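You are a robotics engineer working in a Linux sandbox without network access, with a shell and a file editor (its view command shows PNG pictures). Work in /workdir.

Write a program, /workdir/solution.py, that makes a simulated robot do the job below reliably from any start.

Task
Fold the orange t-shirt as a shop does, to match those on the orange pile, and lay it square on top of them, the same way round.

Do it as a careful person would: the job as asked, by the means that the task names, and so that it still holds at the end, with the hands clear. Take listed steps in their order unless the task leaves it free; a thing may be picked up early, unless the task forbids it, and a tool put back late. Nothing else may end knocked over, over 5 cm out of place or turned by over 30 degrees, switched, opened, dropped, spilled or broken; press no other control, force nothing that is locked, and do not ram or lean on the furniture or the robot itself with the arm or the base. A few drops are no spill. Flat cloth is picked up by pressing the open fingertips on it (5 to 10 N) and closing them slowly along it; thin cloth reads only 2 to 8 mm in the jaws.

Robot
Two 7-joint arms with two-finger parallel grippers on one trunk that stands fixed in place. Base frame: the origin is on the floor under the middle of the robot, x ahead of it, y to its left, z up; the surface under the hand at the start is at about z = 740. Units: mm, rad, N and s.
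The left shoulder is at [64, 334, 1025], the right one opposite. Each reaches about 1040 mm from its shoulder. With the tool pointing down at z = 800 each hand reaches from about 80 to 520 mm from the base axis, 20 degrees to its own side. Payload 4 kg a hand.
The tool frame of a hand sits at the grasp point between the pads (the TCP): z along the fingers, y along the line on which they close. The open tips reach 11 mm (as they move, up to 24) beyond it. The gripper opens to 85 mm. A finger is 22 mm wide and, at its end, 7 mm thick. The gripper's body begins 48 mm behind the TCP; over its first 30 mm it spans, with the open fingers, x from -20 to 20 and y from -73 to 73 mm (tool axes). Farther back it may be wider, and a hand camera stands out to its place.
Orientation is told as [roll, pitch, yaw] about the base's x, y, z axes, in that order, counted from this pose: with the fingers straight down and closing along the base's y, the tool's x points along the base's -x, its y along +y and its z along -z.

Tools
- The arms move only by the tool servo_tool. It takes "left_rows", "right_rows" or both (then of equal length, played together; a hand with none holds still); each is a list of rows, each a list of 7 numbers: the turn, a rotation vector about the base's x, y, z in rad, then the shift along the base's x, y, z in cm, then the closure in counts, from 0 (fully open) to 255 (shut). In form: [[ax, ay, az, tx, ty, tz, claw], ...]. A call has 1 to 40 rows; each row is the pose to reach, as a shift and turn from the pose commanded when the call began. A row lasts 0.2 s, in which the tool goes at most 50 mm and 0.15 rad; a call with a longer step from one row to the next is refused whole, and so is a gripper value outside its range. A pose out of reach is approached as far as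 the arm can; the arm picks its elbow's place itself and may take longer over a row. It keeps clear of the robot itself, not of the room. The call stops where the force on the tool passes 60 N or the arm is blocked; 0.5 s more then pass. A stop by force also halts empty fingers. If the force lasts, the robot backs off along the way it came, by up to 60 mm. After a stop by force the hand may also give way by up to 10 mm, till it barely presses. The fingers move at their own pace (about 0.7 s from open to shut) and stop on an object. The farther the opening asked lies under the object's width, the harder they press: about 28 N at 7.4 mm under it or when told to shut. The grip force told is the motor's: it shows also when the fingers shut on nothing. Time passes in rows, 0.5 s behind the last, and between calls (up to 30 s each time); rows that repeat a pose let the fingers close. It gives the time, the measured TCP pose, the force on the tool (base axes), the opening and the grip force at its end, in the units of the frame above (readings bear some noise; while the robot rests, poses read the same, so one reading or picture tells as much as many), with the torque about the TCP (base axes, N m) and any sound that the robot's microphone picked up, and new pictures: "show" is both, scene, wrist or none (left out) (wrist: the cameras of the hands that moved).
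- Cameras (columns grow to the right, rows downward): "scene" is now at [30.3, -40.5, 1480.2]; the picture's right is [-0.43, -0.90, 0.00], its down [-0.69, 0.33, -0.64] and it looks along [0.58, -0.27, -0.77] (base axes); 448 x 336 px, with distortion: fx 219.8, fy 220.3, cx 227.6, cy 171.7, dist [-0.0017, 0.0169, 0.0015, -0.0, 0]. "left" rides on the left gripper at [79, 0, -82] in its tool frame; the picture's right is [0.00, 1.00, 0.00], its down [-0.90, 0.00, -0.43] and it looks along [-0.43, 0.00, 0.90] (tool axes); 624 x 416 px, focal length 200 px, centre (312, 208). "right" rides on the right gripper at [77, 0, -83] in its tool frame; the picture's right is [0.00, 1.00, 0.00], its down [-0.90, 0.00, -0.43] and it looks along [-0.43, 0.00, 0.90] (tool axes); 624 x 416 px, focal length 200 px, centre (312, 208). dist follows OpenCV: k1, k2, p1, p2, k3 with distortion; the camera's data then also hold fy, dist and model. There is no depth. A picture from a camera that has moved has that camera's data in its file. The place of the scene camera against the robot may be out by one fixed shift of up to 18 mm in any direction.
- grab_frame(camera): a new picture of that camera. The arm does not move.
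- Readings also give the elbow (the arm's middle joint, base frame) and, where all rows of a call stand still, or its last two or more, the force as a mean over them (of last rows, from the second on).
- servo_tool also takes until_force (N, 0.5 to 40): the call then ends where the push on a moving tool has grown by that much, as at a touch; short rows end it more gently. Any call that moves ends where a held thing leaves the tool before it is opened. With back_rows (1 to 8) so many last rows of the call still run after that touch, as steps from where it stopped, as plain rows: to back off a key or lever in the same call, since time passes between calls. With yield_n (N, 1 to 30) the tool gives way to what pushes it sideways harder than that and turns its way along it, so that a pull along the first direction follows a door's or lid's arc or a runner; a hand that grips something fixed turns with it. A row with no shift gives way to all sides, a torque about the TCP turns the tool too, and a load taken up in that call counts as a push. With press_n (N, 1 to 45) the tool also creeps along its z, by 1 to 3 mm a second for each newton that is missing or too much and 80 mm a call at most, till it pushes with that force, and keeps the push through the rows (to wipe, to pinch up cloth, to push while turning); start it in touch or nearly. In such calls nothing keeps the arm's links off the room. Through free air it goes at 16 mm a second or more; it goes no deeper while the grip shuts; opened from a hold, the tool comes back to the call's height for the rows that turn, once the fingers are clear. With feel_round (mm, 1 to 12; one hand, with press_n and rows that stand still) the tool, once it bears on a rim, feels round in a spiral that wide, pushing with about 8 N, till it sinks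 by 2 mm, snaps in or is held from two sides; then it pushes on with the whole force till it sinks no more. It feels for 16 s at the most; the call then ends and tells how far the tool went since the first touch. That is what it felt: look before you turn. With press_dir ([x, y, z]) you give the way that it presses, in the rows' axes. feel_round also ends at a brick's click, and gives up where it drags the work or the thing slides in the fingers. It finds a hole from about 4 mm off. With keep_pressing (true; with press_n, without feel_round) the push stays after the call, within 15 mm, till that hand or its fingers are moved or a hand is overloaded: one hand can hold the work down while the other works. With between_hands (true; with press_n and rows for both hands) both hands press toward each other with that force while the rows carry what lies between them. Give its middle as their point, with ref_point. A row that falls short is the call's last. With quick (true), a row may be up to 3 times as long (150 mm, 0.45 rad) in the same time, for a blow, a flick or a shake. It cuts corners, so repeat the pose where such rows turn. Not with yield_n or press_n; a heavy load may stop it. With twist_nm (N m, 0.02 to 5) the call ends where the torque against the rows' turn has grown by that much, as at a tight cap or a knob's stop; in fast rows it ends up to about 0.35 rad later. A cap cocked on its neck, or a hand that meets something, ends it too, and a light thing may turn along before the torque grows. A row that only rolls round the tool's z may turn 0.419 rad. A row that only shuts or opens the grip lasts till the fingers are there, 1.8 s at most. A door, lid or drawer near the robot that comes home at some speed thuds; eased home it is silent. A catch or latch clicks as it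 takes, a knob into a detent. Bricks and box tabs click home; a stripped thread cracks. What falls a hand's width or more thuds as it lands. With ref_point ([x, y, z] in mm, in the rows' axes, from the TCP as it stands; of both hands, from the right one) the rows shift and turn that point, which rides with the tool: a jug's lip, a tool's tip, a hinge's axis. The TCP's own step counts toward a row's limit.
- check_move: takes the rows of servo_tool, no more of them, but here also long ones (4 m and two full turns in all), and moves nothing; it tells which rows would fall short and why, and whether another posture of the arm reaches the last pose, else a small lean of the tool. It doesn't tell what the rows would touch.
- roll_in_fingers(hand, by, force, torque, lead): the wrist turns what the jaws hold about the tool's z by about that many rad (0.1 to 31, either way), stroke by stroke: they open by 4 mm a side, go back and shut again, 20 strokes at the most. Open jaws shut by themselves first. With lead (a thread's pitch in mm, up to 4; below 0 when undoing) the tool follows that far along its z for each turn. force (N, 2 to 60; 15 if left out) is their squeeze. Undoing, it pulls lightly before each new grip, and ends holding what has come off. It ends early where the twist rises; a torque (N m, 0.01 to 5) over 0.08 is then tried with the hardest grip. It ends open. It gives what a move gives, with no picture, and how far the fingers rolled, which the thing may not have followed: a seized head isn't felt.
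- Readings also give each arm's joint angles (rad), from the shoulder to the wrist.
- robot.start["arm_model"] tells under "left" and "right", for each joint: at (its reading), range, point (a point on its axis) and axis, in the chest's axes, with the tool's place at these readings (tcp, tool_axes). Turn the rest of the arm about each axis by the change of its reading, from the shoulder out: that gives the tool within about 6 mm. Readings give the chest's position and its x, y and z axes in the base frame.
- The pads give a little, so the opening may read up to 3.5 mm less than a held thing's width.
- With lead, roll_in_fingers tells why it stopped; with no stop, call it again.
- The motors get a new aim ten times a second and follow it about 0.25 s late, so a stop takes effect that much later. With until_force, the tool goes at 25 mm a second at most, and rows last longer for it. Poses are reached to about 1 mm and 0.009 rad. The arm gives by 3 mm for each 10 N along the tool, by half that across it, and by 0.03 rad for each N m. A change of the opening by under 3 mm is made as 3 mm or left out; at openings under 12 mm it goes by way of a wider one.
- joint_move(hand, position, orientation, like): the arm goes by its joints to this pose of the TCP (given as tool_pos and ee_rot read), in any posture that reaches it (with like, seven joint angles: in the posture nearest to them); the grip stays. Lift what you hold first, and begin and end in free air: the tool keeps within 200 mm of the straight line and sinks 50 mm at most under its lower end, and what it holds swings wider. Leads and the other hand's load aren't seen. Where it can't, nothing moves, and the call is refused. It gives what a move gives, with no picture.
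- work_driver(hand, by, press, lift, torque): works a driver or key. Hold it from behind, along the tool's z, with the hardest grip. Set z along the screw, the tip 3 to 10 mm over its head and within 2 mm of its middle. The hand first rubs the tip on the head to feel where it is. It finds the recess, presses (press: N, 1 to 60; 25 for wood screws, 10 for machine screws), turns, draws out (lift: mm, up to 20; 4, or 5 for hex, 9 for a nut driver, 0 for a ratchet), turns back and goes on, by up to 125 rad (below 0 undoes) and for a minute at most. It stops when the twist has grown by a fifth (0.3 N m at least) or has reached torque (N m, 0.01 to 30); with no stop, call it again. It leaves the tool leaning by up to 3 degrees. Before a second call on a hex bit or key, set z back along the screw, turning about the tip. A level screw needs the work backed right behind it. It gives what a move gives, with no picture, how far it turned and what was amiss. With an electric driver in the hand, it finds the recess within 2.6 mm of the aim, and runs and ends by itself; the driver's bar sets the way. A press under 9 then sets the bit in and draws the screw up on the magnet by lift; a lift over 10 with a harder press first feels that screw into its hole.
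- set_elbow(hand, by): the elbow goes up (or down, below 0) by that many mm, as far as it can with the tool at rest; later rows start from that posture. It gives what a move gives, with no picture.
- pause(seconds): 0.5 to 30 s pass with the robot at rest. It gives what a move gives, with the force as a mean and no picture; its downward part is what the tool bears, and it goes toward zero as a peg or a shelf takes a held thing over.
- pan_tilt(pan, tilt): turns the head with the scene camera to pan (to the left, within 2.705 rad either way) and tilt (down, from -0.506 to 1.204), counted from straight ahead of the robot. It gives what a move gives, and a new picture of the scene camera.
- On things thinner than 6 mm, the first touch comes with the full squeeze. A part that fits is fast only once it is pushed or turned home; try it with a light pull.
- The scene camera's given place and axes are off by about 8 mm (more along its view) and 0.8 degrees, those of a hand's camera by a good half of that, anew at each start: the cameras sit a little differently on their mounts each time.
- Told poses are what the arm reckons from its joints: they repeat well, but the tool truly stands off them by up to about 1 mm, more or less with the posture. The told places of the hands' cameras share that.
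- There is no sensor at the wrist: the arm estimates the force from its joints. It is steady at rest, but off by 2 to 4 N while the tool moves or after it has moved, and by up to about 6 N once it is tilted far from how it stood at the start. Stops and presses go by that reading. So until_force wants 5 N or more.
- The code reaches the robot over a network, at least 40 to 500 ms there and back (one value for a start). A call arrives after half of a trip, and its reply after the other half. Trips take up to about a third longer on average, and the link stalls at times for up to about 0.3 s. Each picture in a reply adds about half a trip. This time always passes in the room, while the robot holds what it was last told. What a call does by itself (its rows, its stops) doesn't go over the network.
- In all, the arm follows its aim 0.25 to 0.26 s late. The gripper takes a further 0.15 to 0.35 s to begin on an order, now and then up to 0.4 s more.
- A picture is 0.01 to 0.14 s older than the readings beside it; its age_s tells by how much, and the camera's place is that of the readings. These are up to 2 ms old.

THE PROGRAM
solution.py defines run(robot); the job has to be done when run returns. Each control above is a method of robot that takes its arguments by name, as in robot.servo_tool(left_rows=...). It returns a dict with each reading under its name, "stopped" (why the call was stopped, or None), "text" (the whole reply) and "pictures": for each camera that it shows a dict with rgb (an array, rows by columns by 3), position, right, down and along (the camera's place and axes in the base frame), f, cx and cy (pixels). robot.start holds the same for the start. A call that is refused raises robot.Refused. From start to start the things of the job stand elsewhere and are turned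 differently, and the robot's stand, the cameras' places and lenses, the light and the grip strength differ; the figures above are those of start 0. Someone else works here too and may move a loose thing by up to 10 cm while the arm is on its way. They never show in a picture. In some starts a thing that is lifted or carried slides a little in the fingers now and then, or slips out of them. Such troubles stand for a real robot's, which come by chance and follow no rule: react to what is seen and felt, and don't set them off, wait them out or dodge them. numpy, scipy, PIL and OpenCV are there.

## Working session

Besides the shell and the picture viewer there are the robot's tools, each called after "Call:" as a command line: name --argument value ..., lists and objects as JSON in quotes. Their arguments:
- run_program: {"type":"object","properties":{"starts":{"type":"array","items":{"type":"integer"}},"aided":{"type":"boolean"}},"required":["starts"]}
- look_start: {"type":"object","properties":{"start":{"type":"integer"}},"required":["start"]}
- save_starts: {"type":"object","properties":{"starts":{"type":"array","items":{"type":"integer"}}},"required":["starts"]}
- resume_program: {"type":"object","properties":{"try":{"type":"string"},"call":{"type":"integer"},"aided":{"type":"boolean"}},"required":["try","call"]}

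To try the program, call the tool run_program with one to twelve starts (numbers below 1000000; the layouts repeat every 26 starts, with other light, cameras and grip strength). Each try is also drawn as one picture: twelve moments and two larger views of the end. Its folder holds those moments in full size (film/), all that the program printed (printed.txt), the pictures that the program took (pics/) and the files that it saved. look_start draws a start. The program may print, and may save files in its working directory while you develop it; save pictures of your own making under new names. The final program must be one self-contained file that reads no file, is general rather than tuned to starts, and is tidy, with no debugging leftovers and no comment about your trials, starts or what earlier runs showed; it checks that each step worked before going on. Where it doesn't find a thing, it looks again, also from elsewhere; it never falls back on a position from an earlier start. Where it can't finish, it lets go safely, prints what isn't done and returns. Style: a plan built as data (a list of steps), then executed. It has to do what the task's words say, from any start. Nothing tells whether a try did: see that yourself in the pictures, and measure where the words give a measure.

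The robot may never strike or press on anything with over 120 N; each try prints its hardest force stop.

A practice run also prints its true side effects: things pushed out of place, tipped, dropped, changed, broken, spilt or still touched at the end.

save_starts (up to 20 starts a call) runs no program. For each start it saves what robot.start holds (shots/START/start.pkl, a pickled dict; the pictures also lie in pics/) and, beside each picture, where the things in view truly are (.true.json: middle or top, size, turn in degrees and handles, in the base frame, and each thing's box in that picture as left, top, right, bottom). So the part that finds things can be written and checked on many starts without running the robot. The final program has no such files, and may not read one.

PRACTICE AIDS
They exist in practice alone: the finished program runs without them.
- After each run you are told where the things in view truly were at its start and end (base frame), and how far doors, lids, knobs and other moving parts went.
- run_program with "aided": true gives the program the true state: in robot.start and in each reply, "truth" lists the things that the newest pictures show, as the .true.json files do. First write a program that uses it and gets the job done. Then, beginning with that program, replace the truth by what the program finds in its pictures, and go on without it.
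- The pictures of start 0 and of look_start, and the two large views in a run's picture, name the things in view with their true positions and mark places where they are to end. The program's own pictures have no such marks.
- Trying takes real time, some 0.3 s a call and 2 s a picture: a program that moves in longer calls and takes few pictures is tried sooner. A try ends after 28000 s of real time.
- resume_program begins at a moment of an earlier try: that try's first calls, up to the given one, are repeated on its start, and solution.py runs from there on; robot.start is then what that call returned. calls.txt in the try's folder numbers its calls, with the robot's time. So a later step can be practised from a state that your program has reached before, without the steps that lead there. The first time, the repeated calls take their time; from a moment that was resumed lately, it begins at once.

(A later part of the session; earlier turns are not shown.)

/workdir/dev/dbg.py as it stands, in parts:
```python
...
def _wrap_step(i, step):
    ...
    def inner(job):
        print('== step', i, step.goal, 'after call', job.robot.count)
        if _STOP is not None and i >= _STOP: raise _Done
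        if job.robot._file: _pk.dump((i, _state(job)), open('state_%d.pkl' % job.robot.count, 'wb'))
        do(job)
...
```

Call:
run_program --starts '[0,3,4,6,7,13,17,20,21,8,12,19]' --aided true

```text
start 0: the program ran to its end; ended at 240 s after 64 calls; force stops 0; side effects: cs tee is still touched; picture: runs/026_start0/film.png
truly, at the start (base frame, mm): orange t-shirt middle [545.0, -279.0, 781.0], its own corners (two of the hem, then the upper outer ends) [[420.0, -210.0, 742.0], [549.0, -261.0, 741.0], [445.0, -338.0, 743.0], [492.0, -188.0, 741.0]], the middle of its top edge [680.0, -315.0, 749.0], 13% lying open; folded orange t-shirt middle [466.0, -762.0, 769.0], turned -89.0 degrees
truly, at the end (base frame, mm): orange t-shirt middle [820.0, 20.0, 750.0], its own corners (two of the hem, then the upper outer ends) [[783.0, 338.0, 742.0], [720.0, 309.0, 742.0], [651.0, -103.0, 747.0], [725.0, -95.0, 742.0]], the middle of its top edge [875.0, -292.0, 753.0], 49% lying open
setback: the left hand has no cloth in it
setback: the right hand has no cloth in it

start 3: the program ran to its end; ended at 246 s after 70 calls; force stops 0; side effects: cs tee is still touched; picture: runs/026_start3/film.png
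truly, at the start (base frame, mm): orange t-shirt middle [611.0, -128.0, 781.0], its own corners (two of the hem, then the upper outer ends) [[469.0, -143.0, 742.0], [604.0, -111.0, 741.0], [564.0, -233.0, 743.0], [516.0, -84.0, 741.0]], the middle of its top edge [743.0, -79.0, 749.0], 13% lying open
truly, at the end (base frame, mm): orange t-shirt middle [767.0, 71.0, 760.0], its own corners (two of the hem, then the upper outer ends) [[578.0, 399.0, 742.0], [905.0, 438.0, 825.0], [809.0, -102.0, 749.0], [503.0, -85.0, 741.0]], the middle of its top edge [830.0, -212.0, 744.0], 72% lying open

start 4: the program ran to its end; ended at 256 s after 69 calls; force stops 0; side effects: cs pile was pushed out of place; cs tee is still touched; picture: runs/026_start4/film.png
truly, at the start (base frame, mm): orange t-shirt middle [420.0, 573.0, 781.0], its own corners (two of the hem, then the upper outer ends) [[278.0, 563.0, 742.0], [414.0, 590.0, 741.0], [369.0, 470.0, 743.0], [327.0, 620.0, 741.0]], the middle of its top edge [554.0, 617.0, 749.0], 13% lying open; folded orange t-shirt middle [417.0, 88.0, 769.0], turned -89.0 degrees; folded orange t-shirt middle [422.0, 92.0, 749.0], turned -91.0 degrees
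truly, at the end (base frame, mm): orange t-shirt middle [699.0, 378.0, 758.0], its own corners (two of the hem, then the upper outer ends) [[866.0, 718.0, 838.0], [530.0, 712.0, 742.0], [396.0, 218.0, 741.0], [789.0, 203.0, 786.0]], the middle of its top edge [744.0, 83.0, 758.0], 76% lying open

start 6: the program ran to its end; ended at 248 s after 70 calls; force stops 1, the hardest at 60 N; side effects: cs pile was pushed out of place; cs tee is still touched; picture: runs/026_start6/film.png
truly, at the start (base frame, mm): orange t-shirt middle [645.0, 393.0, 781.0], its own corners (two of the hem, then the upper outer ends) [[517.0, 455.0, 742.0], [648.0, 411.0, 741.0], [550.0, 328.0, 743.0], [587.0, 481.0, 741.0]], the middle of its top edge [783.0, 365.0, 749.0], 13% lying open; folded orange t-shirt middle [566.0, -63.0, 769.0], turned -89.0 degrees; folded orange t-shirt middle [572.0, -58.0, 749.0], turned -91.0 degrees
truly, at the end (base frame, mm): orange t-shirt middle [725.0, 300.0, 771.0], its own corners (two of the hem, then the upper outer ends) [[398.0, 546.0, 755.0], [387.0, 58.0, 748.0], [895.0, -36.0, 861.0], [867.0, 661.0, 850.0]], the middle of its top edge [812.0, 293.0, 747.0], 73% lying open; folded orange t-shirt middle [572.0, -266.0, 769.0], turned -87.0 degrees; folded orange t-shirt middle [576.0, -261.0, 749.0], turned -89.0 degrees
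setback: the left hand has no cloth in it

start 7: the program ran to its end; ended at 238 s after 60 calls; force stops 0; side effects: none; picture: runs/026_start7/film.png
truly, at the start (base frame, mm): orange t-shirt middle [449.0, 61.0, 781.0], its own corners (two of the hem, then the upper outer ends) [[309.0, 87.0, 742.0], [447.0, 79.0, 741.0], [374.0, -27.0, 743.0], [370.0, 130.0, 741.0]], the middle of its top edge [589.0, 70.0, 749.0], 13% lying open; folded orange t-shirt middle [466.0, -462.0, 769.0], turned -89.0 degrees; folded orange t-shirt middle [472.0, -458.0, 749.0], turned -91.0 degrees
truly, at the end (base frame, mm): orange t-shirt middle [668.0, 211.0, 749.0], its own corners (two of the hem, then the upper outer ends) [[483.0, -126.0, 742.0], [867.0, -88.0, 757.0], [784.0, 290.0, 771.0], [490.0, 301.0, 741.0]], the middle of its top edge [582.0, 262.0, 766.0], 66% lying open

start 13: the program ran to its end; ended at 241 s after 72 calls; force stops 0; side effects: cs tee is still touched; picture: runs/026_start13/film.png
truly, at the start (base frame, mm): orange t-shirt middle [504.0, -94.0, 781.0], its own corners (two of the hem, then the upper outer ends) [[397.0, 1.0, 742.0], [512.0, -77.0, 741.0], [394.0, -130.0, 743.0], [472.0, 6.0, 741.0]], the middle of its top edge [629.0, -158.0, 749.0], 13% lying open; folded orange t-shirt middle [516.0, -513.0, 769.0], turned -89.0 degrees; folded orange t-shirt middle [522.0, -508.0, 749.0], turned -91.0 degrees
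truly, at the end (base frame, mm): orange t-shirt middle [709.0, 82.0, 746.0], its own corners (two of the hem, then the upper outer ends) [[533.0, 416.0, 742.0], [859.0, 438.0, 744.0], [777.0, -97.0, 745.0], [426.0, -64.0, 744.0]], the middle of its top edge [748.0, -204.0, 742.0], 77% lying open; folded orange t-shirt middle [522.0, -508.0, 749.0], turned -91.0 degrees; folded orange t-shirt middle [516.0, -513.0, 769.0], turned -89.0 degrees

start 17: the program ran to its end; ended at 256 s after 75 calls; force stops 0; side effects: cs pile was pushed out of place; picture: runs/026_start17/film.png
truly, at the start (base frame, mm): orange t-shirt middle [487.0, 498.0, 781.0], its own corners (two of the hem, then the upper outer ends) [[350.0, 536.0, 742.0], [486.0, 516.0, 741.0], [404.0, 418.0, 743.0], [415.0, 574.0, 741.0]], the middle of its top edge [627.0, 494.0, 749.0], 13% lying open; folded orange t-shirt middle [516.0, -13.0, 769.0], turned -89.0 degrees; folded orange t-shirt middle [522.0, -8.0, 749.0], turned -91.0 degrees
truly, at the end (base frame, mm): orange t-shirt middle [698.0, 282.0, 747.0], its own corners (two of the hem, then the upper outer ends) [[870.0, 638.0, 755.0], [505.0, 619.0, 742.0], [405.0, 134.0, 741.0], [840.0, 84.0, 759.0]], the middle of its top edge [703.0, -3.0, 749.0], 81% lying open
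setback: the left hand has no cloth in it
setback: the shirt does not lie flat
setback: the shirt is no longer in the hands
setback: the shirt does not lie flat
setback: the shirt is no longer in the hands

start 20: the program ran to its end; ended at 234 s after 65 calls; force stops 0; side effects: cs tee is still touched; picture: runs/026_start20/film.png
truly, at the start (base frame, mm): orange t-shirt middle [421.0, -482.0, 781.0], its own corners (two of the hem, then the upper outer ends) [[293.0, -419.0, 742.0], [424.0, -464.0, 741.0], [325.0, -546.0, 743.0], [364.0, -394.0, 741.0]], the middle of its top edge [559.0, -511.0, 749.0], 13% lying open
truly, at the end (base frame, mm): orange t-shirt middle [661.0, 20.0, 744.0], its own corners (two of the hem, then the upper outer ends) [[484.0, -360.0, 760.0], [855.0, -285.0, 755.0], [877.0, 278.0, 769.0], [518.0, 97.0, 741.0]], the middle of its top edge [606.0, 307.0, 742.0], 86% lying open

start 21: the program ran to its end; ended at 282 s after 94 calls; force stops 0; side effects: cs pile was pushed out of place; picture: runs/026_start21/film.png
truly, at the start (base frame, mm): orange t-shirt middle [513.0, 13.0, 781.0], its own corners (two of the hem, then the upper outer ends) [[371.0, 23.0, 742.0], [509.0, 31.0, 741.0], [449.0, -82.0, 743.0], [427.0, 73.0, 741.0]], the middle of its top edge [652.0, 38.0, 749.0], 13% lying open; folded orange t-shirt middle [516.0, -412.0, 769.0], turned -89.0 degrees; folded orange t-shirt middle [522.0, -408.0, 749.0], turned -91.0 degrees
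truly, at the end (base frame, mm): orange t-shirt middle [530.0, 183.0, 755.0], its own corners (two of the hem, then the upper outer ends) [[484.0, 299.0, 750.0], [601.0, 291.0, 747.0], [638.0, 288.0, 757.0], [378.0, 166.0, 741.0]], the middle of its top edge [522.0, 368.0, 742.0], 29% lying open; folded orange t-shirt middle [531.0, -242.0, 769.0], turned -13.0 degrees; folded orange t-shirt middle [523.0, -239.0, 749.0], turned -18.0 degrees
setback: the shirt does not lie flat
setback: the shirt is no longer in the hands
setback: the shirt does not lie flat
setback: the shirt is no longer in the hands
setback: the pile is not in line with the folded shirt

start 8: the program ran to its end; ended at 257 s after 73 calls; force stops 0; side effects: cs pile was pushed out of place; cs tee is still touched; picture: runs/026_start8/film.png
truly, at the start (base frame, mm): orange t-shirt middle [489.0, 350.0, 781.0], its own corners (two of the hem, then the upper outer ends) [[349.0, 377.0, 742.0], [487.0, 368.0, 741.0], [413.0, 264.0, 743.0], [411.0, 420.0, 741.0]], the middle of its top edge [629.0, 357.0, 749.0], 13% lying open; folded orange t-shirt middle [416.0, -112.0, 769.0], turned -89.0 degrees; folded orange t-shirt middle [422.0, -108.0, 749.0], turned -91.0 degrees
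truly, at the end (base frame, mm): orange t-shirt middle [686.0, 185.0, 747.0], its own corners (two of the hem, then the upper outer ends) [[873.0, 524.0, 761.0], [510.0, 537.0, 753.0], [580.0, 46.0, 741.0], [813.0, -26.0, 750.0]], the middle of its top edge [686.0, -110.0, 742.0], 78% lying open; folded orange t-shirt middle [426.0, -312.0, 749.0], turned -91.0 degrees; folded orange t-shirt middle [421.0, -316.0, 769.0], turned -88.0 degrees

start 12: the program ran to its end; ended at 243 s after 75 calls; force stops 0; side effects: cs tee is still touched; picture: runs/026_start12/film.png
truly, at the start (base frame, mm): orange t-shirt middle [648.0, -216.0, 781.0], its own corners (two of the hem, then the upper outer ends) [[515.0, -166.0, 742.0], [649.0, -197.0, 741.0], [559.0, -289.0, 743.0], [583.0, -134.0, 741.0]], the middle of its top edge [788.0, -231.0, 749.0], 13% lying open; folded orange t-shirt middle [566.0, -712.0, 769.0], turned -89.0 degrees; folded orange t-shirt middle [572.0, -708.0, 749.0], turned -91.0 degrees
truly, at the end (base frame, mm): orange t-shirt middle [699.0, 69.0, 749.0], its own corners (two of the hem, then the upper outer ends) [[886.0, 414.0, 742.0], [551.0, 409.0, 742.0], [522.0, -69.0, 741.0], [795.0, -102.0, 745.0]], the middle of its top edge [740.0, -181.0, 742.0], 74% lying open
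setback: the shirt does not lie flat
setback: the shirt is no longer in the hands
setback: the shirt does not lie flat
setback: the shirt is no longer in the hands
setback: the shirt does not lie flat
setback: the shirt is no longer in the hands

start 19: the program ran to its end; ended at 239 s after 60 calls; force stops 0; side effects: none; picture: runs/026_start19/film.png
truly, at the start (base frame, mm): orange t-shirt middle [553.0, 111.0, 781.0], its own corners (two of the hem, then the upper outer ends) [[424.0, 173.0, 742.0], [556.0, 129.0, 741.0], [457.0, 47.0, 743.0], [495.0, 199.0, 741.0]], the middle of its top edge [691.0, 83.0, 749.0], 13% lying open; folded orange t-shirt middle [466.0, -362.0, 769.0], turned -89.0 degrees; folded orange t-shirt middle [472.0, -358.0, 749.0], turned -91.0 degrees
truly, at the end (base frame, mm): orange t-shirt middle [672.0, 153.0, 748.0], its own corners (two of the hem, then the upper outer ends) [[559.0, 484.0, 742.0], [799.0, 487.0, 744.0], [783.0, -53.0, 752.0], [400.0, 60.0, 741.0]], the middle of its top edge [697.0, -130.0, 742.0], 70% lying open
setback: the shirt does not lie flat
```

```bash
cd /workdir; for s in 0 3 4 6 7 13 17 20 21 8 12 19; do echo "#### $s"; grep -E "choose_hold|stretch |setback|== step|STOP|REFUSED|SHORT|shows_print|fullness|spine" runs/026_start$s/log.txt | grep -v "stretch  *\(l\|r\)\[" | cut -c1-150 | sed 's/^ *//' | tr '\n' '|' | sed 's/ after call//g; s/\. //g'; echo; done | cut -c1-2600
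```

```text
#### 0
== step 0 find the table, the pile and the shirt 0|== step 1 make room on the table 4|== step 2 lay the shirt out face down 5|choose_hold None |stretch 773 |choose_hold Hold(loose -11 sure=(False, False) ['[891, 420]', '[610, 75]']) |stretch 599 |setback: the left hand has no cloth in it|== step 2 lay the shirt out face down 24|choose_hold None |stretch 700 |choose_hold Hold(loose -12 sure=(False, False) ['[611, 140]', '[878, -251]']) |stretch 643 |choose_hold Hold(loose -12 sure=(False, False) ['[435, 46]', '[878, -192]']) |setback: the right hand has no cloth in it|== step 2 lay the shirt out face down 50|choose_hold None |stretch 752 |shows_print True |fullness 0.435 |choose_hold Hold(side -0 sure=(False, False) ['[869, 421]', '[925, -268]']) |
#### 3
== step 0 find the table, the pile and the shirt 0|== step 1 make room on the table 4|== step 2 lay the shirt out face down 5|choose_hold None |stretch 773 |choose_hold Hold(loose -10 sure=(False, False) ['[940, 556]', '[685, 195]']) |stretch 583 |shows_print True |fullness 0.688 |choose_hold Hold(side -10 sure=(False, True) ['[566, 466]', '[482, -51]']) |stretch 620 |shows_print False |fullness 0.971 |choose_hold Hold(side -11 sure=(True, False) ['[545, 386]', '[540, -144]']) |stretch 548 |shows_print True |fullness 0.594 |fullness 0.623 |choose_hold Hold(side -9 sure=(False, True) ['[513, 418]', '[540, -167]']) |stretch 609 |shows_print False |fullness 0.203 |fullness 1 |choose_hold Hold(side -12 sure=(True, False) ['[525, 379]', '[554, -145]']) |stretch 543 |shows_print True |fullness 0.623 |fullness 0.725 |choose_hold Hold(side -10 sure=(False, True) ['[526, 420]', '[550, -162]']) |stretch 612 |shows_print False |fullness 0.203 |fullness 0.783 |choose_hold Hold(side -9 sure=(True, False) ['[534, 390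]', '[553, -116]']) |stretch 524 |shows_print True |fullness 0.304 |fullness 0.739 |choose_hold Hold(side -11 sure=(False, True) ['[515, 401]', '[550, -167]']) |stretch 604 |
#### 4
== step 0 find the table, the pile and the shirt 0|== step 1 make room on the table 4|== step 2 lay the shirt out face down 12|choose_hold None |stretch 608 |choose_hold Hold(loose -6 sure=(False, False) ['[649, 660]', '[549, 391]']) |stretch 312 |choose_hold Hold(loose -12 sure=(False, False) ['[496, 715]', '[359, 305]']) |stretch 709 |shows_print True |choose_hold Hold(loose -7 sure=(False, False) ['[577, 638]', '[526, 345]']) |stretch 318 |choose_hold None |stretch 694 |shows_print False |fullness 0.386 |fullness 0.855 |choose_hold Hold(side -10 sure=(True, False) ['[504, 693]', '[603, 169]']) |stretch 552 |shows_print False |fullness 0.34 |fullness 0.754 |choose_hold Hold(side -9 sure=(True, False) ['[478, 707]', '[493, 188]']) |stretch 537 |
#### 6
== step 0 find the table, the pile and the shirt 0|== step 1 make room on the table 4|== step 2 lay the shirt out face down 12|choose_hold None |stretch 731 |shows_print False |fullness 0.386 |fullness 0.667 |choose_hold Hold(side -8 sure=(True, False) ['[559, 447]', '[771, -23]']) |stretch 534 |shows_print False |fullness 0.435 |fullness 0.766 |choose_hold Hold(side -9 sure=(False, False) ['[485, 618]', '[462, 48]']) |setback: the left hand has no cloth in it|== step 2 lay the shirt out face down 38|choose_hold None |stretch 733 |choose_hold Hold(loose -10 sure=(False, False) ['[592, 326]', '[899, -5]']) |stretch 593 |choose_hold Hold(loose -7 sure=(False, False) ['[484, -3]', '[877, 5]']) |stretch 441 |choose_hold Hold(loose -13 sure=(False, False) ['[392, 580]', '[460, 83]']) |stretch 678 |
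#### 7
== step 0 find the table, the pile and the shirt 0|== step 1 make room on the table 4|== step 2 lay the shirt out face down 5|choose_hold None |stretch 773 |choose_hold Hold(loose -10 sure=(False, False) ['[882, 571]', '[596, 233]']) |20 [ 799| 80.7] open_out/pinch              l[870, 570, 790] F2 g0.0 r[594, 225, 790] F2 g2.3 STOP stopped in row 12 (left hand): the held thing left|stretch 773 |choose_hold None |stretch 773 |shows_print False |choose_hold Hold(loose -10 sure=(False, False) ['[549, 92]', '[914, -166]']) |stretch 584 |choose_hold Hold(loose -7 sure=(False, False) ['[436, 88]', '[559, -183]']) |stretch 432 |choose_hold Hold(loose -8 sure=(False, False) ['[409, 245]', '[488, -80]']) |stretch 430 |shows_print False |choose_hold None |
#### 13
== step 0 find the table, the pile and the shirt 0|== step 1 make room on the table 4|== step 2 lay the shirt out face down 5|choose_hold None |stretch 751 |shows_print False |fullness 0.794 |choose_hold Hold(side -8 sure=(True, False) ['[896, 554]', '[590, 163]']) |stretch 514 |shows_print True |fullness 0.304 |fullness 0.739 |choose_hold Hold(side -11 sure=(False, True) ['[479, 425]', '[422, -148]']) |stretch 610 |shows_print False |fullness 0.2 |fullness 0.957 |choose_hold Hold(side -11 sure=(True, False) ['[499, 408]', '[462, -122]']) |stretch 550 |shows_print True |fullness 0.739 |choose_hold Hold(side -11 sure=(False, True) ['[482, 434]', '[464, -147]']) |stretch 611 |shows_print False |fullness 0.232 |fullness 0.783 |choose_hold Hold(side -9 sure=(True, False) ['[482, 411]', '[475, -110]']) |stretch 539 |shows_print True |fullness 0.406 |fullness 0.739 |choose_hold Hold(side -11 sure=(False, True) ['[472, 411]', '[484, -159]']) |stretch 594 |shows_print False |fullness 0.246 |fullness 0.855 |choose_hold Hold(side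 -10 sure=(True, False) ['[494, 418]', '[465, -92]']) |stretch 529 |shows_print True |fullness 0.29 |fullness 0.739 |choose_hold Hold(side -11 sure=(False, True) ['[481, 412]', '[481, -145]']) |stretch 598 |shows_print True |fullness 0.226 |fullness 0.855 |choose_hold Hold(side -12 sure=(True, True) ['[480, 378]', '[512, -107]']) |
#### 17
== step 0 find the table, the pile and the shirt 0|== step 1 make room on the table 4|== step 2 lay the shirt out face down 12|choose_hold None |stretch 725 |shows_print False |fullness 0.217 |fullness 0.783 |choose_hold Hold(side -9 sure=(True, False) ['[550, 542]', '[764, 49]']) |setback: the left hand has no cloth in it|== step 2 lay the shirt out face down 31|shows_print False |fullness 0.362 |fullness 0.681 |choose_hold Hold(side -8 sure=(True, False) ['[552, 549]', '[769, 54]']) |stretch 559 |shows_print False |fullness 0.261 |fullness 0.957 |choose_hold Hold(side -11 sure=(True, False) ['[487, 653]', '[460, 116]']) |stretch 556 |shows_print True |fullness 0.319 |fullness 0.681 |choose_hold Hold(side -10 sure=(True, True) ['[470, 625]', '[472, 72]']) |stretch 572 |spine (Fr(738,638,-91.6) 652) |== step 3 fold in the far side 47|spine (Fr(742,633,-91.9) 647) |shows_print False |fullness 0.768 |setback: the shirt does not lie flat|setback: the shirt is no longer in the hands|== step 1 make room on the table 52|== step 2 lay the shirt out face down 53|shows_print False |fullness 0.783 |choose_hold Hold(side -9 sure=(True, False) ['[509, 623]', '[482, 83]']) |stretch 559 |shows_print True |fullness 0.188 |fullness 0.754 |choose_hold Hold(side -11 sure=(True, True) ['[493, 641]', '[466, 95]']) |stretch 565 |spine (Fr(739,665,-94.6) 648) |== step 3 fold in the far side 63|spine (Fr(745,659,-95.3) 643) |shows_print False |fullness 0.754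 |setback: the shirt does not lie flat|setback: the shirt is no longer in the hands|== step 1 make room on the table 68|== step 2 lay the shirt out face down 69|shows_print False |fullness 0.754 |choose_hold Hold(side -9 sure=(True, False) ['[513, 663]', '[469, 121]']) |stretch 561 |shows_print True |fullness 0.234 |fullness 0.913 |choose_hold Hold(side -13 sure=(True, True) ['[479, 592]', '[508, 62]']) |
#### 20
== step 0 find the table, the pile and the shirt 0|== step 1 make room on the table 4|== step 2 lay the shirt out face down 5|choose_hold None |stretch 759 |choose_hold Hold(loose -10 sure=(False, False) ['[885, 273]', '[595, -45]']) |stretch 556 |shows_print True |fullness 0.593 |choose_hold Hold(loose -3 sure=(False, False) ['[631, -268]', '[910, -237]']) |stretch 316 |choose_hold Hold(loose -10 sure=(False, False) ['[429, -135]', '[910, -149]']) |stretch 552 |shows_print True |fullness 0.604 |choose_hold None |45 [2165|164.6] hang/pinch                  l[501, -229, 788] F2 g0.0 STOP stopped in row 12 (left hand): the held thing left the tool; the commanded|stretch 742 |shows_print False |choose_hold Hold(loose -13 sure=(False, False) ['[628, 253]', '[558, -245]']) |stretch 577 |shows_print True |choose_hold Hold(hem 5 sure=(False, False) ['[492, -345]', '[883, -278]']) |
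#### 21
== step 0 find the table, the pile and the shirt 0|== step 1 make room on the table 4|== step 2 lay the shirt out face down 5|choose_hold None |stretch 773 |shows_print False |fullness 0.855 |choose_hold Hold(side -9 sure=(True, False) ['[902, 600]', '[488, 243]']) |stretch 565 |shows_print True |fullness 0.362 |fullness 0.667 |choose_hold Hold(side -10 sure=(True, True) ['[475, 431]', '[404, -112]']) |stretch 565 |spine (Fr(730,443,-96.2) 650) |== step 3 fold in the far side 28|spine (Fr(733,449,-96.8) 651) |shows_print False |fullness 0.725 |setback: the shirt does not lie flat|setback: the shirt is no longer in the hands|== step 1 make room on the table 33|== step 2 lay the shirt out face down 34|shows_print False |fullness 0.667 |choose_hold Hold(side -8 sure=(False, False) ['[498, 457]', '[477, -122]']) |stretch 598 |shows_print True |fullness 0.269 |fullness 0.797 |choose_hold Hold(side -11 sure=(True, True) ['[462, 394]', '[493, -137]']) |stretch 550 |spine (Fr(706,460,-94.1) 654) |== step 3 fold in the far side 45|spine (Fr(709,456,-94.9) 646) |shows_print False |fullness 0.71 |setback: the shirt does not lie flat|setback: the shirt is no longer in the hands|== step 1 make room on the table 50|== step 2 lay the shirt out face down 51|shows_print False |fullness 0.71 |choose_hold Hold(side -8 sure=(False, False) ['[475, 454]', '[480, -117]']) |stretch 603 |shows_print True |fullness 0.258 |fullness 0.942 |choose_hold Hold(side -13 sure=(True, True) ['[471, 372]', '[526, -156]']) |stretch 549 |spine (Fr(696,453,-90.4) 650) |== step 3 fold in the far side 63|spine (Fr(696,448,-90.6) 642) |shows_print False |fullness 0.826 |== step 4 fold in the near side 66|== step 5 fold the collar half over 72|shows_print True |== step 6 set the pile in line with the shirt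 77|shows_print True |setback: the pile is not in line with the folded shirt|shows_print True |== step 6 set the pile in line with the shirt 93|
#### 8
== step 0 find the table, the pile and the shirt 0|== step 1 make room on the table 4|== step 2 lay the shirt out face down 12|choose_hold None |stretch 773 |shows_print False |fullness 0.892 |choose_hold Hold(side -9 sure=(True, False) ['[885, 688]', '[485, 364]']) |stretch 526 |shows_print True |fullness 0.1 |fullness 0.696 |choose_hold Hold(side -10 sure=(False, True) ['[515, 539]', '[459, -22]']) |stretch 621 |shows_print False |fullness 0.362 |fullness 0.739 |choose_hold Hold(side -9 sure=(True, False) ['[512, 481]', '[516, -53]']) |stretch 552 |shows_print True |fullness 0.569 |fullness 0.652 |choose_hold Hold(side -10 sure=(False, True) ['[474, 528]', '[476, -56]']) |stretch 603 |shows_print False |fullness 0.971 |choose_hold Hold(side -11 sure=(True, False) ['[510, 539]', '[458, 16]']) |stretch 543 |shows_print True |fullness 0.418 |fullness 0.71 |choose_hold Hold(side -10 sure=(False, True) ['[486, 535]', '[479, -41]']) |stretch 599 |shows_print False |fullness 0.971 |choose_hold Hold(side -11 sure=(True, False) ['[500, 516]', '[494, 1]']) |stretch 533 |shows_print False |fullness 0.365 |fullness 0.754 |choose_hold Hold(side -9 sure=(False, False) ['[483, 514]', '[492, -37]']) |
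#### 12
== step 0 find the table, the pile and the shirt 0|== step 1 make room on the table 4|== step 2 lay the shirt out face down 5|choose_hold None |stretch 773 |shows_print False |fullness 0.87 |choose_hold Hold(side -9 sure=(True, False) ['[895, 482]', '[524, 98]']) |stretch 552 |shows_print True |fullness 0.377 |fullness 0.779 |choose_hold Hold(side -11 sure=(True, True) ['[515, 415]', '[418, -124]']) |stretch 566 |spine (Fr(732,435,-94.8) 651) |== step 3 fold in the far side 28|spine (Fr(728,438,-94.8) 651) |shows_print False |fullness 0.739 |setback: the shirt does not lie flat|setback: the shirt is no longer in the hands|== step 1 make room on the table 33|== step 2 lay the shirt out face down 34|shows_print False |fullness 0.739 |choose_hold Hold(side -9 sure=(True, False) ['[504, 423]', '[475, -107]']) |stretch 549 |shows_print True |fullness 0.957 |choose_hold Hold(side -13 sure=(True, True) ['[515, 391]', '[480, -140]']) |stretch 550 |spine (Fr(712,433,-90.1) 651) |== step 3 fold in the far side 44|spine (Fr(716,429,-91.1) 643) |shows_print False |fullness 0.754 |setback: the shirt does not lie flat|setback: the shirt is no longer in the hands|== step 1 make room on the table 49|== step 2 lay the shirt out face down 50|shows_print False |fullness 0.754 |choose_hold Hold(side -9 sure=(True, False) ['[501, 400]', '[482, -120]']) |stretch 538 |shows_print True |fullness 0.275 |fullness 0.768 |choose_hold Hold(side -11 sure=(True, True) ['[491, 410]', '[472, -108]']) |stretch 537 |spine (Fr(708,434,-89.5) 636) |== step 3 fold in the far side 61|spine (Fr(715,425,-90.9) 622) |shows_print False |fullness 0.623 |setback: the shirt does not lie flat|setback: the shirt is no longer in the hands|== step 1 make room on the table 66|== step 2 lay the shirt out face down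 67|shows_print False |fullness 0.681 |choose_hold Hold(side -8 sure=(True, False) ['[491, 396]', '[487, -104]']) |stretch 517 |shows_print True |fullness 0.145 |fullness 0.565 |choose_hold Hold(side -9 sure=(False, True) ['[501, 398]', '[513, -126]']) |
#### 19
== step 0 find the table, the pile and the shirt 0|== step 1 make room on the table 4|== step 2 lay the shirt out face down 5|choose_hold None |stretch 757 |choose_hold Hold(loose -10 sure=(False, False) ['[889, 622]', '[589, 277]']) |stretch 581 |choose_hold Hold(loose -9 sure=(False, False) ['[457, 306]', '[487, -28]']) |26 [1410|111.3] open_out/pinch              l[455, 311, 788] F3 g2.1 r[488, -31, 788] F1 g0.0 STOP stopped in row 12 (right hand): the held thing lef|stretch 447 |shows_print False |fullness 0.942 |choose_hold Hold(side -11 sure=(True, False) ['[474, 421]', '[592, -45]']) |stretch 499 |shows_print True |fullness 0.172 |fullness 0.522 |choose_hold Hold(side -8 sure=(False, True) ['[498, 471]', '[489, -52]']) |stretch 601 |shows_print False |fullness 0.667 |choose_hold Hold(side -8 sure=(True, False) ['[491, 424]', '[509, -34]']) |stretch 477 |shows_print True |fullness 0.681 |choose_hold Hold(side -10 sure=(True, True) ['[513, 454]', '[479, -55]']) |stretch 529 |spine (Fr(724,516,-91.4) 649) |== step 3 fold in the far side 57|spine (Fr(718,522,-91.7) 651) |shows_print False |setback: the shirt does not lie flat|
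```

```bash
cd /workdir; cat runs/026_start21/log.txt | cut -c1-170
```

```text
== step 0 find the table, the pile and the shirt after call 0
      . fit (Fr(515,-418,-0.1) 0.779) 
  1 [   3|  1.5] _run_code/survey           pan_tilt  pic
      T [[371, 23, 742], [509, 31, 741], [449, -82, 743], [427, 73, 741]] neck [652, 38, 749] open 0.13 top 881.0
  2 [   8|  9.6] survey/swing_to            joint_mov l[417, 388, 1151] F1 g85.2  
  3 [  14| 16.7] survey/swing_to            joint_mov r[416, -388, 1150] F3 g85.2  
  4 [  17| 17.7] survey/look                 l[416, 390, 1150] F1 g85.2 r[416, -387, 1150] F3 g85.2  pic
      T [[371, 23, 742], [509, 31, 741], [449, -82, 743], [427, 73, 741]] neck [652, 38, 749] open 0.13 top 881.0
      . fit (Fr(515,-412,0.1) 0.824) 
      . find_pile True Fr(515,-412,0.1)
      . neckline 0.0259 
      . neckline 0.153 
== step 1 make room on the table after call 4
  5 [  24| 21.0] make_room/look              l[536, 395, 1150] F2 g85.2 r[537, -166, 1150] F1 g85.2  pic
      T [[371, 23, 742], [509, 31, 741], [449, -82, 743], [427, 73, 741]] neck [652, 38, 749] open 0.13 top 881.0
== step 2 lay the shirt out face down after call 5
      . fit (Fr(516,-412,-0.5) 0.791) 
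      . find_pile True Fr(516,-412,-0.5)
      . choose_hold None 
  6 [  26| 23.7] open_out/hang               r[418, -402, 1151] F3 g85.2  
  7 [  29| 26.9] hang/pinch                  l[373, 14, 840] F1 g42.0  
  8 [  72| 30.6] hang/pinch                  l[393, 17, 787] F1 g2.1  
  9 [ 176| 35.2] open_out/hang               l[459, -98, 1603] F3 g2.4 r[417, -560, 1150] F3 g85.2  
 10 [ 253| 39.4] open_out/hang               l[480, 520, 964] F2 g2.1 r[387, -340, 1151] F1 g85.2  pic
      T [[469, 520, 937], [508, 287, 742], [574, -156, 754], [437, 104, 741]] neck [463, -48, 742] open 0.29 top 948.0
 11 [ 289| 41.6] hang/pinch                  r[556, -161, 840] F4 g44.4  
 12 [ 344| 44.6] hang/pinch                  r[557, -140, 787] F3 g2.7  
 13 [ 418| 47.9] lay_away/stretch            l[504, 523, 1398] F1 g2.1 r[505, -165, 1399] F3 g2.7  
 14 [ 479| 51.5] lay_away/stretch            l[502, 598, 1396] F4 g2.4 r[505, -241, 1399] F5 g3.3  
      . stretch 773 
 15 [ 550| 55.7] open_out/lay_away           l[867, 605, 870] F2 g2.1 r[868, -165, 871] F2 g2.7  pic
      T [[872, 608, 842], [589, 300, 753], [893, -169, 856], [443, 340, 747]] neck [586, -11, 742] open 0.63 top 864.0
 16 [ 576| 56.8] _run_code/open_out          l[867, 604, 790] F1 g2.1 r[869, -165, 792] F3 g2.7  
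 17 [ 611| 61.3] open_out/look               l[537, 395, 1150] F1 g84.9 r[538, -165, 1150] F1 g84.9  pic
      T [[891, 615, 753], [589, 300, 753], [892, -179, 767], [443, 340, 747]] neck [586, -11, 742] open 0.64 top 767.0
      . fit (Fr(518,-411,-0.3) 0.804) 
      . find_pile True Fr(518,-411,-0.3)
      . fit (Fr(1067,424,-138.2) 0.755) 
      . shows_print False 
      . fullness 0.855 
      . choose_hold Hold(side -9 sure=(True, False) ['[902, 600]', '[488, 243]']) 
 18 [ 616| 64.9] open_out/pinch              l[892, 626, 842] F1 g48.0 r[468, 236, 842] F4 g44.7  
 19 [ 618| 66.8] pinch/settle               set_elbow r[468, 236, 842] F1 g44.7  
 20 [ 695| 70.5] open_out/pinch              l[888, 604, 790] F1 g2.1 r[489, 241, 788] F2 g2.1  
 21 [ 784| 73.9] lay_away/stretch            l[504, 419, 1399] F1 g2.1 r[505, -129, 1398] F4 g2.1  
      . stretch 565 
 22 [ 873| 78.3] open_out/lay_away           l[867, 428, 870] F1 g2.1 r[868, -137, 870] F3 g2.4  pic
      T [[864, 427, 852], [463, 452, 742], [467, -97, 741], [838, -79, 824]] neck [637, -155, 751] open 0.8 top 863.0
 23 [ 909| 80.0] _run_code/open_out          l[867, 427, 789] F2 g2.1 r[868, -137, 791] F3 g2.4  
 24 [ 942| 84.6] open_out/look               l[537, 396, 1151] F2 g85.2 r[538, -165, 1151] F1 g85.2  pic
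      T [[930, 423, 749], [463, 452, 742], [467, -97, 741], [848, -84, 772]] neck [640, -158, 755] open 0.85 top 782.0
      . fit (Fr(518,-411,-0.1) 0.806) 
      . find_pile True Fr(518,-411,-0.1)
      . fit (Fr(703,438,-94.3) 0.431) 
      . fit (Fr(703,438,-94.3) 0.43) 
      . shows_print True 
      . fullness 0.362 
      . fullness 0.667 
      . choose_hold Hold(side -10 sure=(True, True) ['[475, 431]', '[404, -112]']) 
 25 [ 946| 88.0] open_out/pinch              l[459, 449, 839] F1 g48.3 r[384, -118, 840] F1 g44.1  
 26 [1012| 91.5] open_out/pinch              l[475, 430, 787] F1 g3.3 r[405, -112, 787] F2 g3.3  
 27 [1082| 94.8] lay_away/stretch            l[504, 418, 1398] F1 g3.3 r[506, -128, 1398] F5 g3.3  
      . stretch 565 
 28 [1176| 99.7] open_out/lay_away           l[868, 428, 871] F1 g3.3 r[868, -138, 871] F4 g3.3  pic
      T [[493, 479, 742], [883, 429, 852], [828, -121, 809], [565, -26, 741]] neck [655, -197, 742] open 0.79 top 865.0
      . fit (Fr(732,443,-96.2) 0.421) 
      . fit (Fr(730,442,-96.3) 0.936) 
      . spine (Fr(730,443,-96.2) 650) 
== step 3 fold in the far side after call 28
 29 [1234|102.3] _run_code/fold_far_side     l[831, 435, 788] F1 g3.3 r[710, -117, 789] F5 g3.3  pic
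      T [[493, 480, 742], [847, 433, 770], [777, -93, 744], [565, -26, 741]] neck [653, -198, 743] open 0.73 top 784.0
      . border [156, 140] 
 30 [1279|104.5] fold_far_side/finish_flap   l[782, 440, 779] F1 g3.3 r[711, -118, 780] F3 g3.3  
 31 [1330|108.4] finish_flap/look            l[575, 396, 1149] F1 g84.9 r[576, -165, 1150] F3 g85.2  pic
      T [[493, 480, 742], [788, 449, 750], [777, -93, 745], [565, -26, 741]] neck [653, -198, 743] open 0.72 top 776.0
      . fit (Fr(735,449,-96.6) 0.533) 
      . fit (Fr(715,449,-95.2) 0.902) 
      . spine (Fr(733,449,-96.8) 651) 
      . border [139, 152] 
      . shows_print False 
      . fullness 0.725 
setback: the shirt does not lie flat
 32 [1332|109.7] _run_code/let_go            l[575, 396, 1149] F1 g84.9 r[576, -165, 1150] F3 g85.2  
 33 [1335|110.7] let_go/look                 l[536, 395, 1150] F2 g84.9 r[536, -165, 1150] F4 g85.2  pic
      T [[493, 480, 742], [788, 449, 750], [777, -93, 745], [565, -26, 741]] neck [653, -198, 743] open 0.72 top 776.0
setback: the shirt is no longer in the hands
== step 1 make room on the table after call 33
 34 [1338|111.8] make_room/look              l[536, 396, 1149] F1 g84.9 r[536, -164, 1150] F2 g85.2  pic
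      T [[493, 480, 742], [788, 449, 750], [777, -93, 745], [565, -26, 741]] neck [653, -198, 743] open 0.72 top 776.0
== step 2 lay the shirt out face down after call 34
      . fit (Fr(515,-411,-0.5) 0.789) 
      . find_pile True Fr(515,-411,-0.5)
      . fit (Fr(732,443,-96.5) 0.439) 
      . fit (Fr(732,443,-96.5) 0.439) 
      . shows_print False 
      . fullness 0.667 
      . choose_hold Hold(side -8 sure=(False, False) ['[498, 457]', '[477, -122]']) 
 35 [1342|114.5] open_out/pinch              l[481, 474, 839] F1 g48.0 r[460, -135, 840] F2 g44.4  
 36 [1389|117.4] open_out/pinch              l[498, 457, 786] F1 g3.3 r[477, -122, 787] F3 g3.3  
 37 [1427|120.1] lay_away/stretch            l[504, 436, 1397] F1 g3.3 r[505, -143, 1398] F5 g3.3  
 38 [1449|122.7] lay_away/stretch            l[506, 472, 1397] F5 g2.1 r[505, -178, 1399] F6 g3.6 STOP stopped in row 3 (right hand): the force on the tool changed by as 
      . stretch 598 
 39 [1535|127.5] open_out/lay_away           l[866, 450, 871] F1 g2.1 r[868, -155, 871] F2 g3.3  pic
      T [[879, 446, 837], [465, 411, 742], [515, -107, 741], [776, -93, 758]] neck [757, -202, 749] open 0.75 top 860.0
 40 [1560|128.7] _run_code/open_out          l[866, 450, 792] F2 g2.1 r[869, -154, 791] F2 g3.3  
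 41 [1612|133.1] open_out/look               l[536, 397, 1151] F1 g85.2 r[537, -166, 1150] F3 g85.2  pic
      T [[872, 456, 748], [465, 411, 742], [515, -107, 741], [778, -91, 752]] neck [754, -207, 742] open 0.79 top 777.0
      . fit (Fr(516,-411,-0.3) 0.801) 
      . find_pile True Fr(516,-411,-0.3)
      . fit (Fr(687,435,-85.2) 0.753) 
      . fit (Fr(686,435,-85.0) 0.753) 
      . shows_print True 
      . fullness 0.269 
      . fullness 0.797 
      . choose_hold Hold(side -11 sure=(True, True) ['[462, 394]', '[493, -137]']) 
 42 [1616|135.8] open_out/pinch              l[444, 413, 841] F1 g48.3 r[481, -158, 840] F2 g44.4  
 43 [1683|139.5] open_out/pinch              l[460, 396, 788] F1 g2.4 r[493, -139, 787] F2 g3.6  
 44 [1744|142.2] lay_away/stretch            l[502, 414, 1400] F1 g2.4 r[505, -123, 1398] F3 g3.6  
      . stretch 550 
 45 [1842|146.9] open_out/lay_away           l[866, 422, 872] F1 g2.4 r[868, -131, 870] F3 g3.6  pic
      T [[493, 471, 742], [874, 427, 844], [845, -137, 792], [566, -17, 741]] neck [653, -187, 742] open 0.79 top 864.0
      . fit (Fr(709,460,-93.4) 0.503) 
      . fit (Fr(684,457,-92.2) 0.918) 
      . spine (Fr(706,460,-94.1) 654) 
== step 3 fold in the far side after call 45
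 46 [1887|148.8] _run_code/fold_far_side     l[781, 429, 791] F2 g2.4 r[702, -116, 789] F2 g3.6  pic
      T [[493, 471, 742], [795, 440, 760], [739, -136, 745], [566, -17, 741]] neck [652, -188, 742] open 0.72 top 782.0
      . border [150, 149] 
 47 [1917|150.1] fold_far_side/finish_flap   l[747, 431, 783] F2 g2.4 r[689, -115, 780] F3 g3.6  
 48 [1968|153.7] finish_flap/look            l[551, 398, 1151] F1 g84.9 r[551, -166, 1150] F3 g84.9  pic
      T [[493, 471, 742], [758, 447, 750], [729, -135, 746], [566, -17, 741]] neck [651, -188, 742] open 0.7 top 774.0
      . fit (Fr(709,456,-93.8) 0.638) 
      . fit (Fr(668,461,-91.2) 0.844) 
      . spine (Fr(709,456,-94.9) 646) 
      . border [137, 153] 
      . shows_print False 
      . fullness 0.71 
setback: the shirt does not lie flat
 49 [1969|155.1] _run_code/let_go            l[551, 398, 1151] F1 g84.9 r[551, -166, 1150] F3 g84.9  
 50 [1973|156.1] let_go/look                 l[534, 397, 1151] F0 g84.9 r[536, -166, 1150] F3 g84.9  pic
      T [[493, 471, 742], [758, 447, 750], [729, -135, 746], [566, -17, 741]] neck [651, -188, 742] open 0.7 top 774.0
setback: the shirt is no longer in the hands
== step 1 make room on the table after call 50
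 51 [1977|157.2] make_room/look              l[534, 397, 1151] F0 g84.9 r[536, -166, 1150] F3 g84.9  pic
      T [[493, 471, 742], [758, 447, 750], [729, -135, 746], [566, -17, 741]] neck [651, -188, 742] open 0.7 top 774.0
== step 2 lay the shirt out face down after call 51
      . fit (Fr(515,-411,-0.2) 0.8) 
      . find_pile True Fr(515,-411,-0.2)
      . fit (Fr(708,457,-94.0) 0.575) 
      . fit (Fr(708,457,-94.1) 0.575) 
      . shows_print False 
      . fullness 0.71 
      . choose_hold Hold(side -8 sure=(False, False) ['[475, 454]', '[480, -117]']) 
 52 [1981|160.5] open_out/pinch              l[459, 474, 841] F1 g48.0 r[462, -133, 840] F2 g44.7  
 53 [2048|164.2] open_out/pinch              l[473, 455, 788] F1 g2.7 r[480, -119, 787] F5 g2.7  
 54 [2107|166.8] lay_away/stretch            l[503, 433, 1399] F3 g2.4 r[505, -142, 1397] F4 g2.7  
 55 [2155|169.7] lay_away/stretch            l[503, 473, 1398] F7 g3.9 r[505, -182, 1398] F7 g3.3 STOP stopped in row 3 (right hand): the force on the tool changed by as 
      . stretch 603 
 56 [2243|174.6] open_out/lay_away           l[866, 453, 871] F1 g2.4 r[868, -158, 871] F4 g2.7  pic
      T [[864, 448, 826], [484, 396, 742], [461, -96, 741], [773, -90, 760]] neck [787, -206, 753] open 0.73 top 863.0
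 57 [2266|175.8] _run_code/open_out          l[867, 453, 791] F2 g2.4 r[868, -158, 792] F3 g2.7  
 58 [2309|179.6] open_out/look               l[536, 399, 1152] F1 g85.2 r[537, -168, 1152] F2 g85.2  pic
      T [[880, 446, 754], [485, 396, 742], [462, -96, 741], [775, -85, 750]] neck [783, -215, 742] open 0.79 top 780.0
      . fit (Fr(516,-411,0.0) 0.801) 
      . find_pile True Fr(516,-411,0.0)
      . fit (Fr(696,424,-82.7) 0.717) 
      . fit (Fr(696,424,-82.8) 0.717) 
      . shows_print True 
      . fullness 0.258 
      . fullness 0.942 
      . choose_hold Hold(side -13 sure=(True, True) ['[471, 372]', '[526, -156]']) 
 59 [2313|182.5] open_out/pinch              l[451, 390, 841] F1 g48.3 r[513, -178, 841] F3 g44.1  
 60 [2315|184.8] pinch/settle               set_elbow l[452, 390, 841] F2 g48.3  
 61 [2365|187.9] open_out/pinch              l[470, 375, 788] F1 g2.4 r[526, -159, 787] F2 g2.1  
 62 [2422|190.5] lay_away/stretch            l[504, 414, 1399] F2 g2.4 r[505, -122, 1399] F3 g2.1  
      . stretch 549 
 63 [2500|194.7] open_out/lay_away           l[867, 423, 872] F1 g2.4 r[868, -132, 871] F3 g2.1  pic
      T [[496, 449, 742], [850, 432, 824], [814, -121, 777], [467, -38, 741]] neck [689, -191, 743] open 0.8 top 865.0
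      . fit (Fr(698,453,-89.8) 0.572) 
      . fit (Fr(676,452,-88.6) 0.94) 
      . spine (Fr(696,453,-90.4) 650) 
== step 3 fold in the far side after call 63
 64 [2531|196.4] _run_code/fold_far_side     l[767, 424, 791] F1 g2.4 r[758, -127, 789] F3 g2.1  pic
      T [[496, 449, 742], [786, 444, 748], [808, -123, 744], [467, -38, 741]] neck [689, -192, 745] open 0.74 top 785.0
      . border [151, 160] 
 65 [2555|197.7] fold_far_side/finish_flap   l[730, 424, 783] F1 g2.4 r[726, -127, 780] F3 g2.1  
 66 [2597|201.4] finish_flap/look            l[542, 398, 1151] F2 g85.2 r[542, -167, 1150] F1 g85.2  pic
      T [[496, 449, 742], [756, 443, 747], [798, -125, 754], [467, -38, 741]] neck [687, -192, 746] open 0.71 top 778.0
      . fit (Fr(698,448,-88.9) 0.639) 
      . fit (Fr(693,455,-90.3) 0.791) 
      . spine (Fr(696,448,-90.6) 642) 
      . border [136, 151] 
      . shows_print False 
      . fullness 0.826 
== step 4 fold in the near side after call 66
 67 [2603|205.2] fold_near_side/pinch        l[451, 446, 841] F1 g48.3 r[421, -74, 841] F3 g46.5  
 68 [2663|208.7] fold_near_side/pinch        l[467, 428, 788] F2 g3.3 r[443, -69, 787] F3 g2.7  
 69 [2715|211.7] _run_code/fold_near_side    l[299, 436, 809] F1 g3.3 r[262, -93, 809] F3 g2.7  pic
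      T [[328, 454, 767], [582, 442, 747], [634, -120, 754], [233, -82, 740]] neck [523, -191, 746] open 0.71 top 800.0
      . fit (Fr(522,450,-89.4) 0.839) 
 70 [2759|213.9] _run_code/fold_near_side    l[484, 432, 796] F1 g2.7 r[463, -79, 796] F3 g2.7  pic
      T [[460, 448, 755], [582, 442, 747], [634, -120, 754], [408, -93, 775]] neck [524, -191, 746] open 0.54 top 788.0
      . border [-132, -163] 
 71 [2785|215.3] fold_near_side/finish_flap  l[494, 432, 785] F1 g2.7 r[511, -78, 784] F3 g2.7  
 72 [2832|220.1] finish_flap/look            l[368, 398, 1152] F1 g85.2 r[369, -167, 1151] F3 g84.9  pic
      T [[466, 447, 751], [582, 442, 747], [634, -120, 754], [460, -92, 770]] neck [524, -193, 745] open 0.51 top 778.0
      . border [130, 145] 
      . border [-136, -141] 
      . straight (Fr(518,450,-88.9) [265, 286]) 
      . border [-5, 10] 
== step 5 fold the collar half over after call 72
 73 [2838|223.6] fold_length/pinch           l[404, -169, 841] F1 g56.4 r[650, -173, 839] F2 g56.1  
 74 [2888|226.6] fold_length/pinch           l[415, -143, 789] F1 g3.6 r[636, -149, 788] F5 g5.1  
 75 [2933|228.4] _run_code/fold_length       l[414, -265, 884] F1 g3.6 r[639, -283, 880] F4 g5.1  pic
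      T [[484, 304, 751], [600, 297, 747], [635, -235, 845], [458, -204, 819]] neck [528, -312, 838] open 0.48 top 885.0
 76 [3047|233.0] _run_code/fold_length       l[410, 320, 791] F2 g3.6 r[631, 304, 785] F4 g5.1  
 77 [3140|237.5] fold_length/look            l[396, 398, 1152] F2 g85.2 r[398, -9, 1150] F3 g84.9  pic
      T [[484, 299, 750], [601, 291, 747], [638, 288, 757], [378, 166, 741]] neck [522, 368, 742] open 0.29 top 786.0
      . border [145, 140] 
      . border [-153, -147] 
      . straight (Fr(534,192,91.2) [297, 287]) 
      . border [-170, -170] 
      . shows_print True 
== step 6 set the pile in line with the shirt after call 77
 78 [3145|240.0] look_at_pile/look           l[376, 102, 1152] F0 g85.2 r[376, -474, 1151] F3 g84.9  pic
      T [[484, 299, 750], [601, 291, 747], [638, 288, 757], [378, 166, 741]] neck [522, 368, 742] open 0.29 top 786.0
      . fit (Fr(517,-413,0.0) 0.771) 
      . find_pile True Fr(517,-413,0.0)
 79 [3149|242.9] push_pile/slide_pile        r[512, -595, 844] F3 g84.9  
 80 [3152|245.2] slide_pile/settle          set_elbow r[512, -595, 844] F2 g84.9  
 81 [3153|246.0] push_pile/slide_pile        r[513, -594, 819] F1 g84.9  
 82 [3158|249.1] push_pile/slide_pile        r[512, -594, 759] F2 g84.9  
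 83 [3164|251.7] push_pile/slide_pile        r[512, -402, 759] F3 g85.2  
 84 [3171|254.7] look_at_pile/look           l[376, 180, 1152] F1 g85.2 r[377, -305, 1152] F3 g84.9  pic
      T [[484, 299, 750], [601, 291, 747], [638, 288, 757], [378, 166, 741]] neck [522, 368, 742] open 0.29 top 786.0
      . fit (Fr(513,-248,1.1) 0.688) 
      . find_pile True Fr(513,-248,1.1)
 85 [3176|257.9] carry_pile/slide_pile       l[600, -65, 844] F0 g85.2 r[607, -427, 844] F2 g84.9  
 86 [3179|260.3] slide_pile/settle          set_elbow l[600, -65, 844] F1 g85.2  
 87 [3180|261.2] carry_pile/slide_pile       l[600, -64, 819] F1 g85.2 r[607, -426, 819] F1 g84.9  
 88 [3184|264.2] carry_pile/slide_pile       l[599, -65, 759] F1 g85.2 r[607, -426, 759] F2 g84.9  
 89 [3193|268.0] carry_pile/slide_pile       l[384, -152, 763] F1 g85.2 r[701, -152, 766] F1 g84.9  
 90 [3200|270.9] look_at_pile/look           l[388, 181, 1151] F0 g85.2 r[390, -306, 1151] F2 g84.9  pic
      T [[484, 299, 750], [601, 291, 747], [638, 288, 757], [378, 166, 741]] neck [522, 368, 742] open 0.29 top 786.0
      . fit (Fr(531,-239,74.8) 0.72) 
      . find_pile True Fr(531,-239,74.8)
      . border [144, 139] 
      . border [-154, -148] 
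      . straight (Fr(535,191,91.2) [297, 287]) 
      . border [-169, -171] 
      . shows_print True 
setback: the pile is not in line with the folded shirt
 91 [3202|272.3] _run_code/let_go            l[388, 180, 1151] F0 g85.2 r[390, -306, 1151] F2 g84.9  
 92 [3206|274.4] let_go/look                 l[536, 399, 1151] F2 g85.2 r[536, -166, 1151] F4 g84.9  pic
      T [[484, 299, 750], [601, 291, 747], [638, 288, 757], [378, 166, 741]] neck [522, 368, 742] open 0.29 top 786.0
 93 [3215|280.6] settle/swing_to            joint_mov l[536, 396, 1150] F1 g85.2  
      . border [146, 141] 
      . border [-148, -151] 
      . straight (Fr(535,191,90.3) [294, 292]) 
      . border [-167, -169] 
      . shows_print True 
== step 6 set the pile in line with the shirt after call 93
 94 [3219|282.2] look_at_pile/look           l[376, 181, 1150] F1 g85.2 r[377, -302, 1151] F3 g84.9  pic
      T [[484, 299, 750], [601, 291, 747], [638, 288, 757], [378, 166, 741]] neck [522, 368, 742] open 0.29 top 786.0
      . fit (Fr(530,-237,74.8) 0.705) 
      . find_pile True Fr(530,-237,74.8)
```

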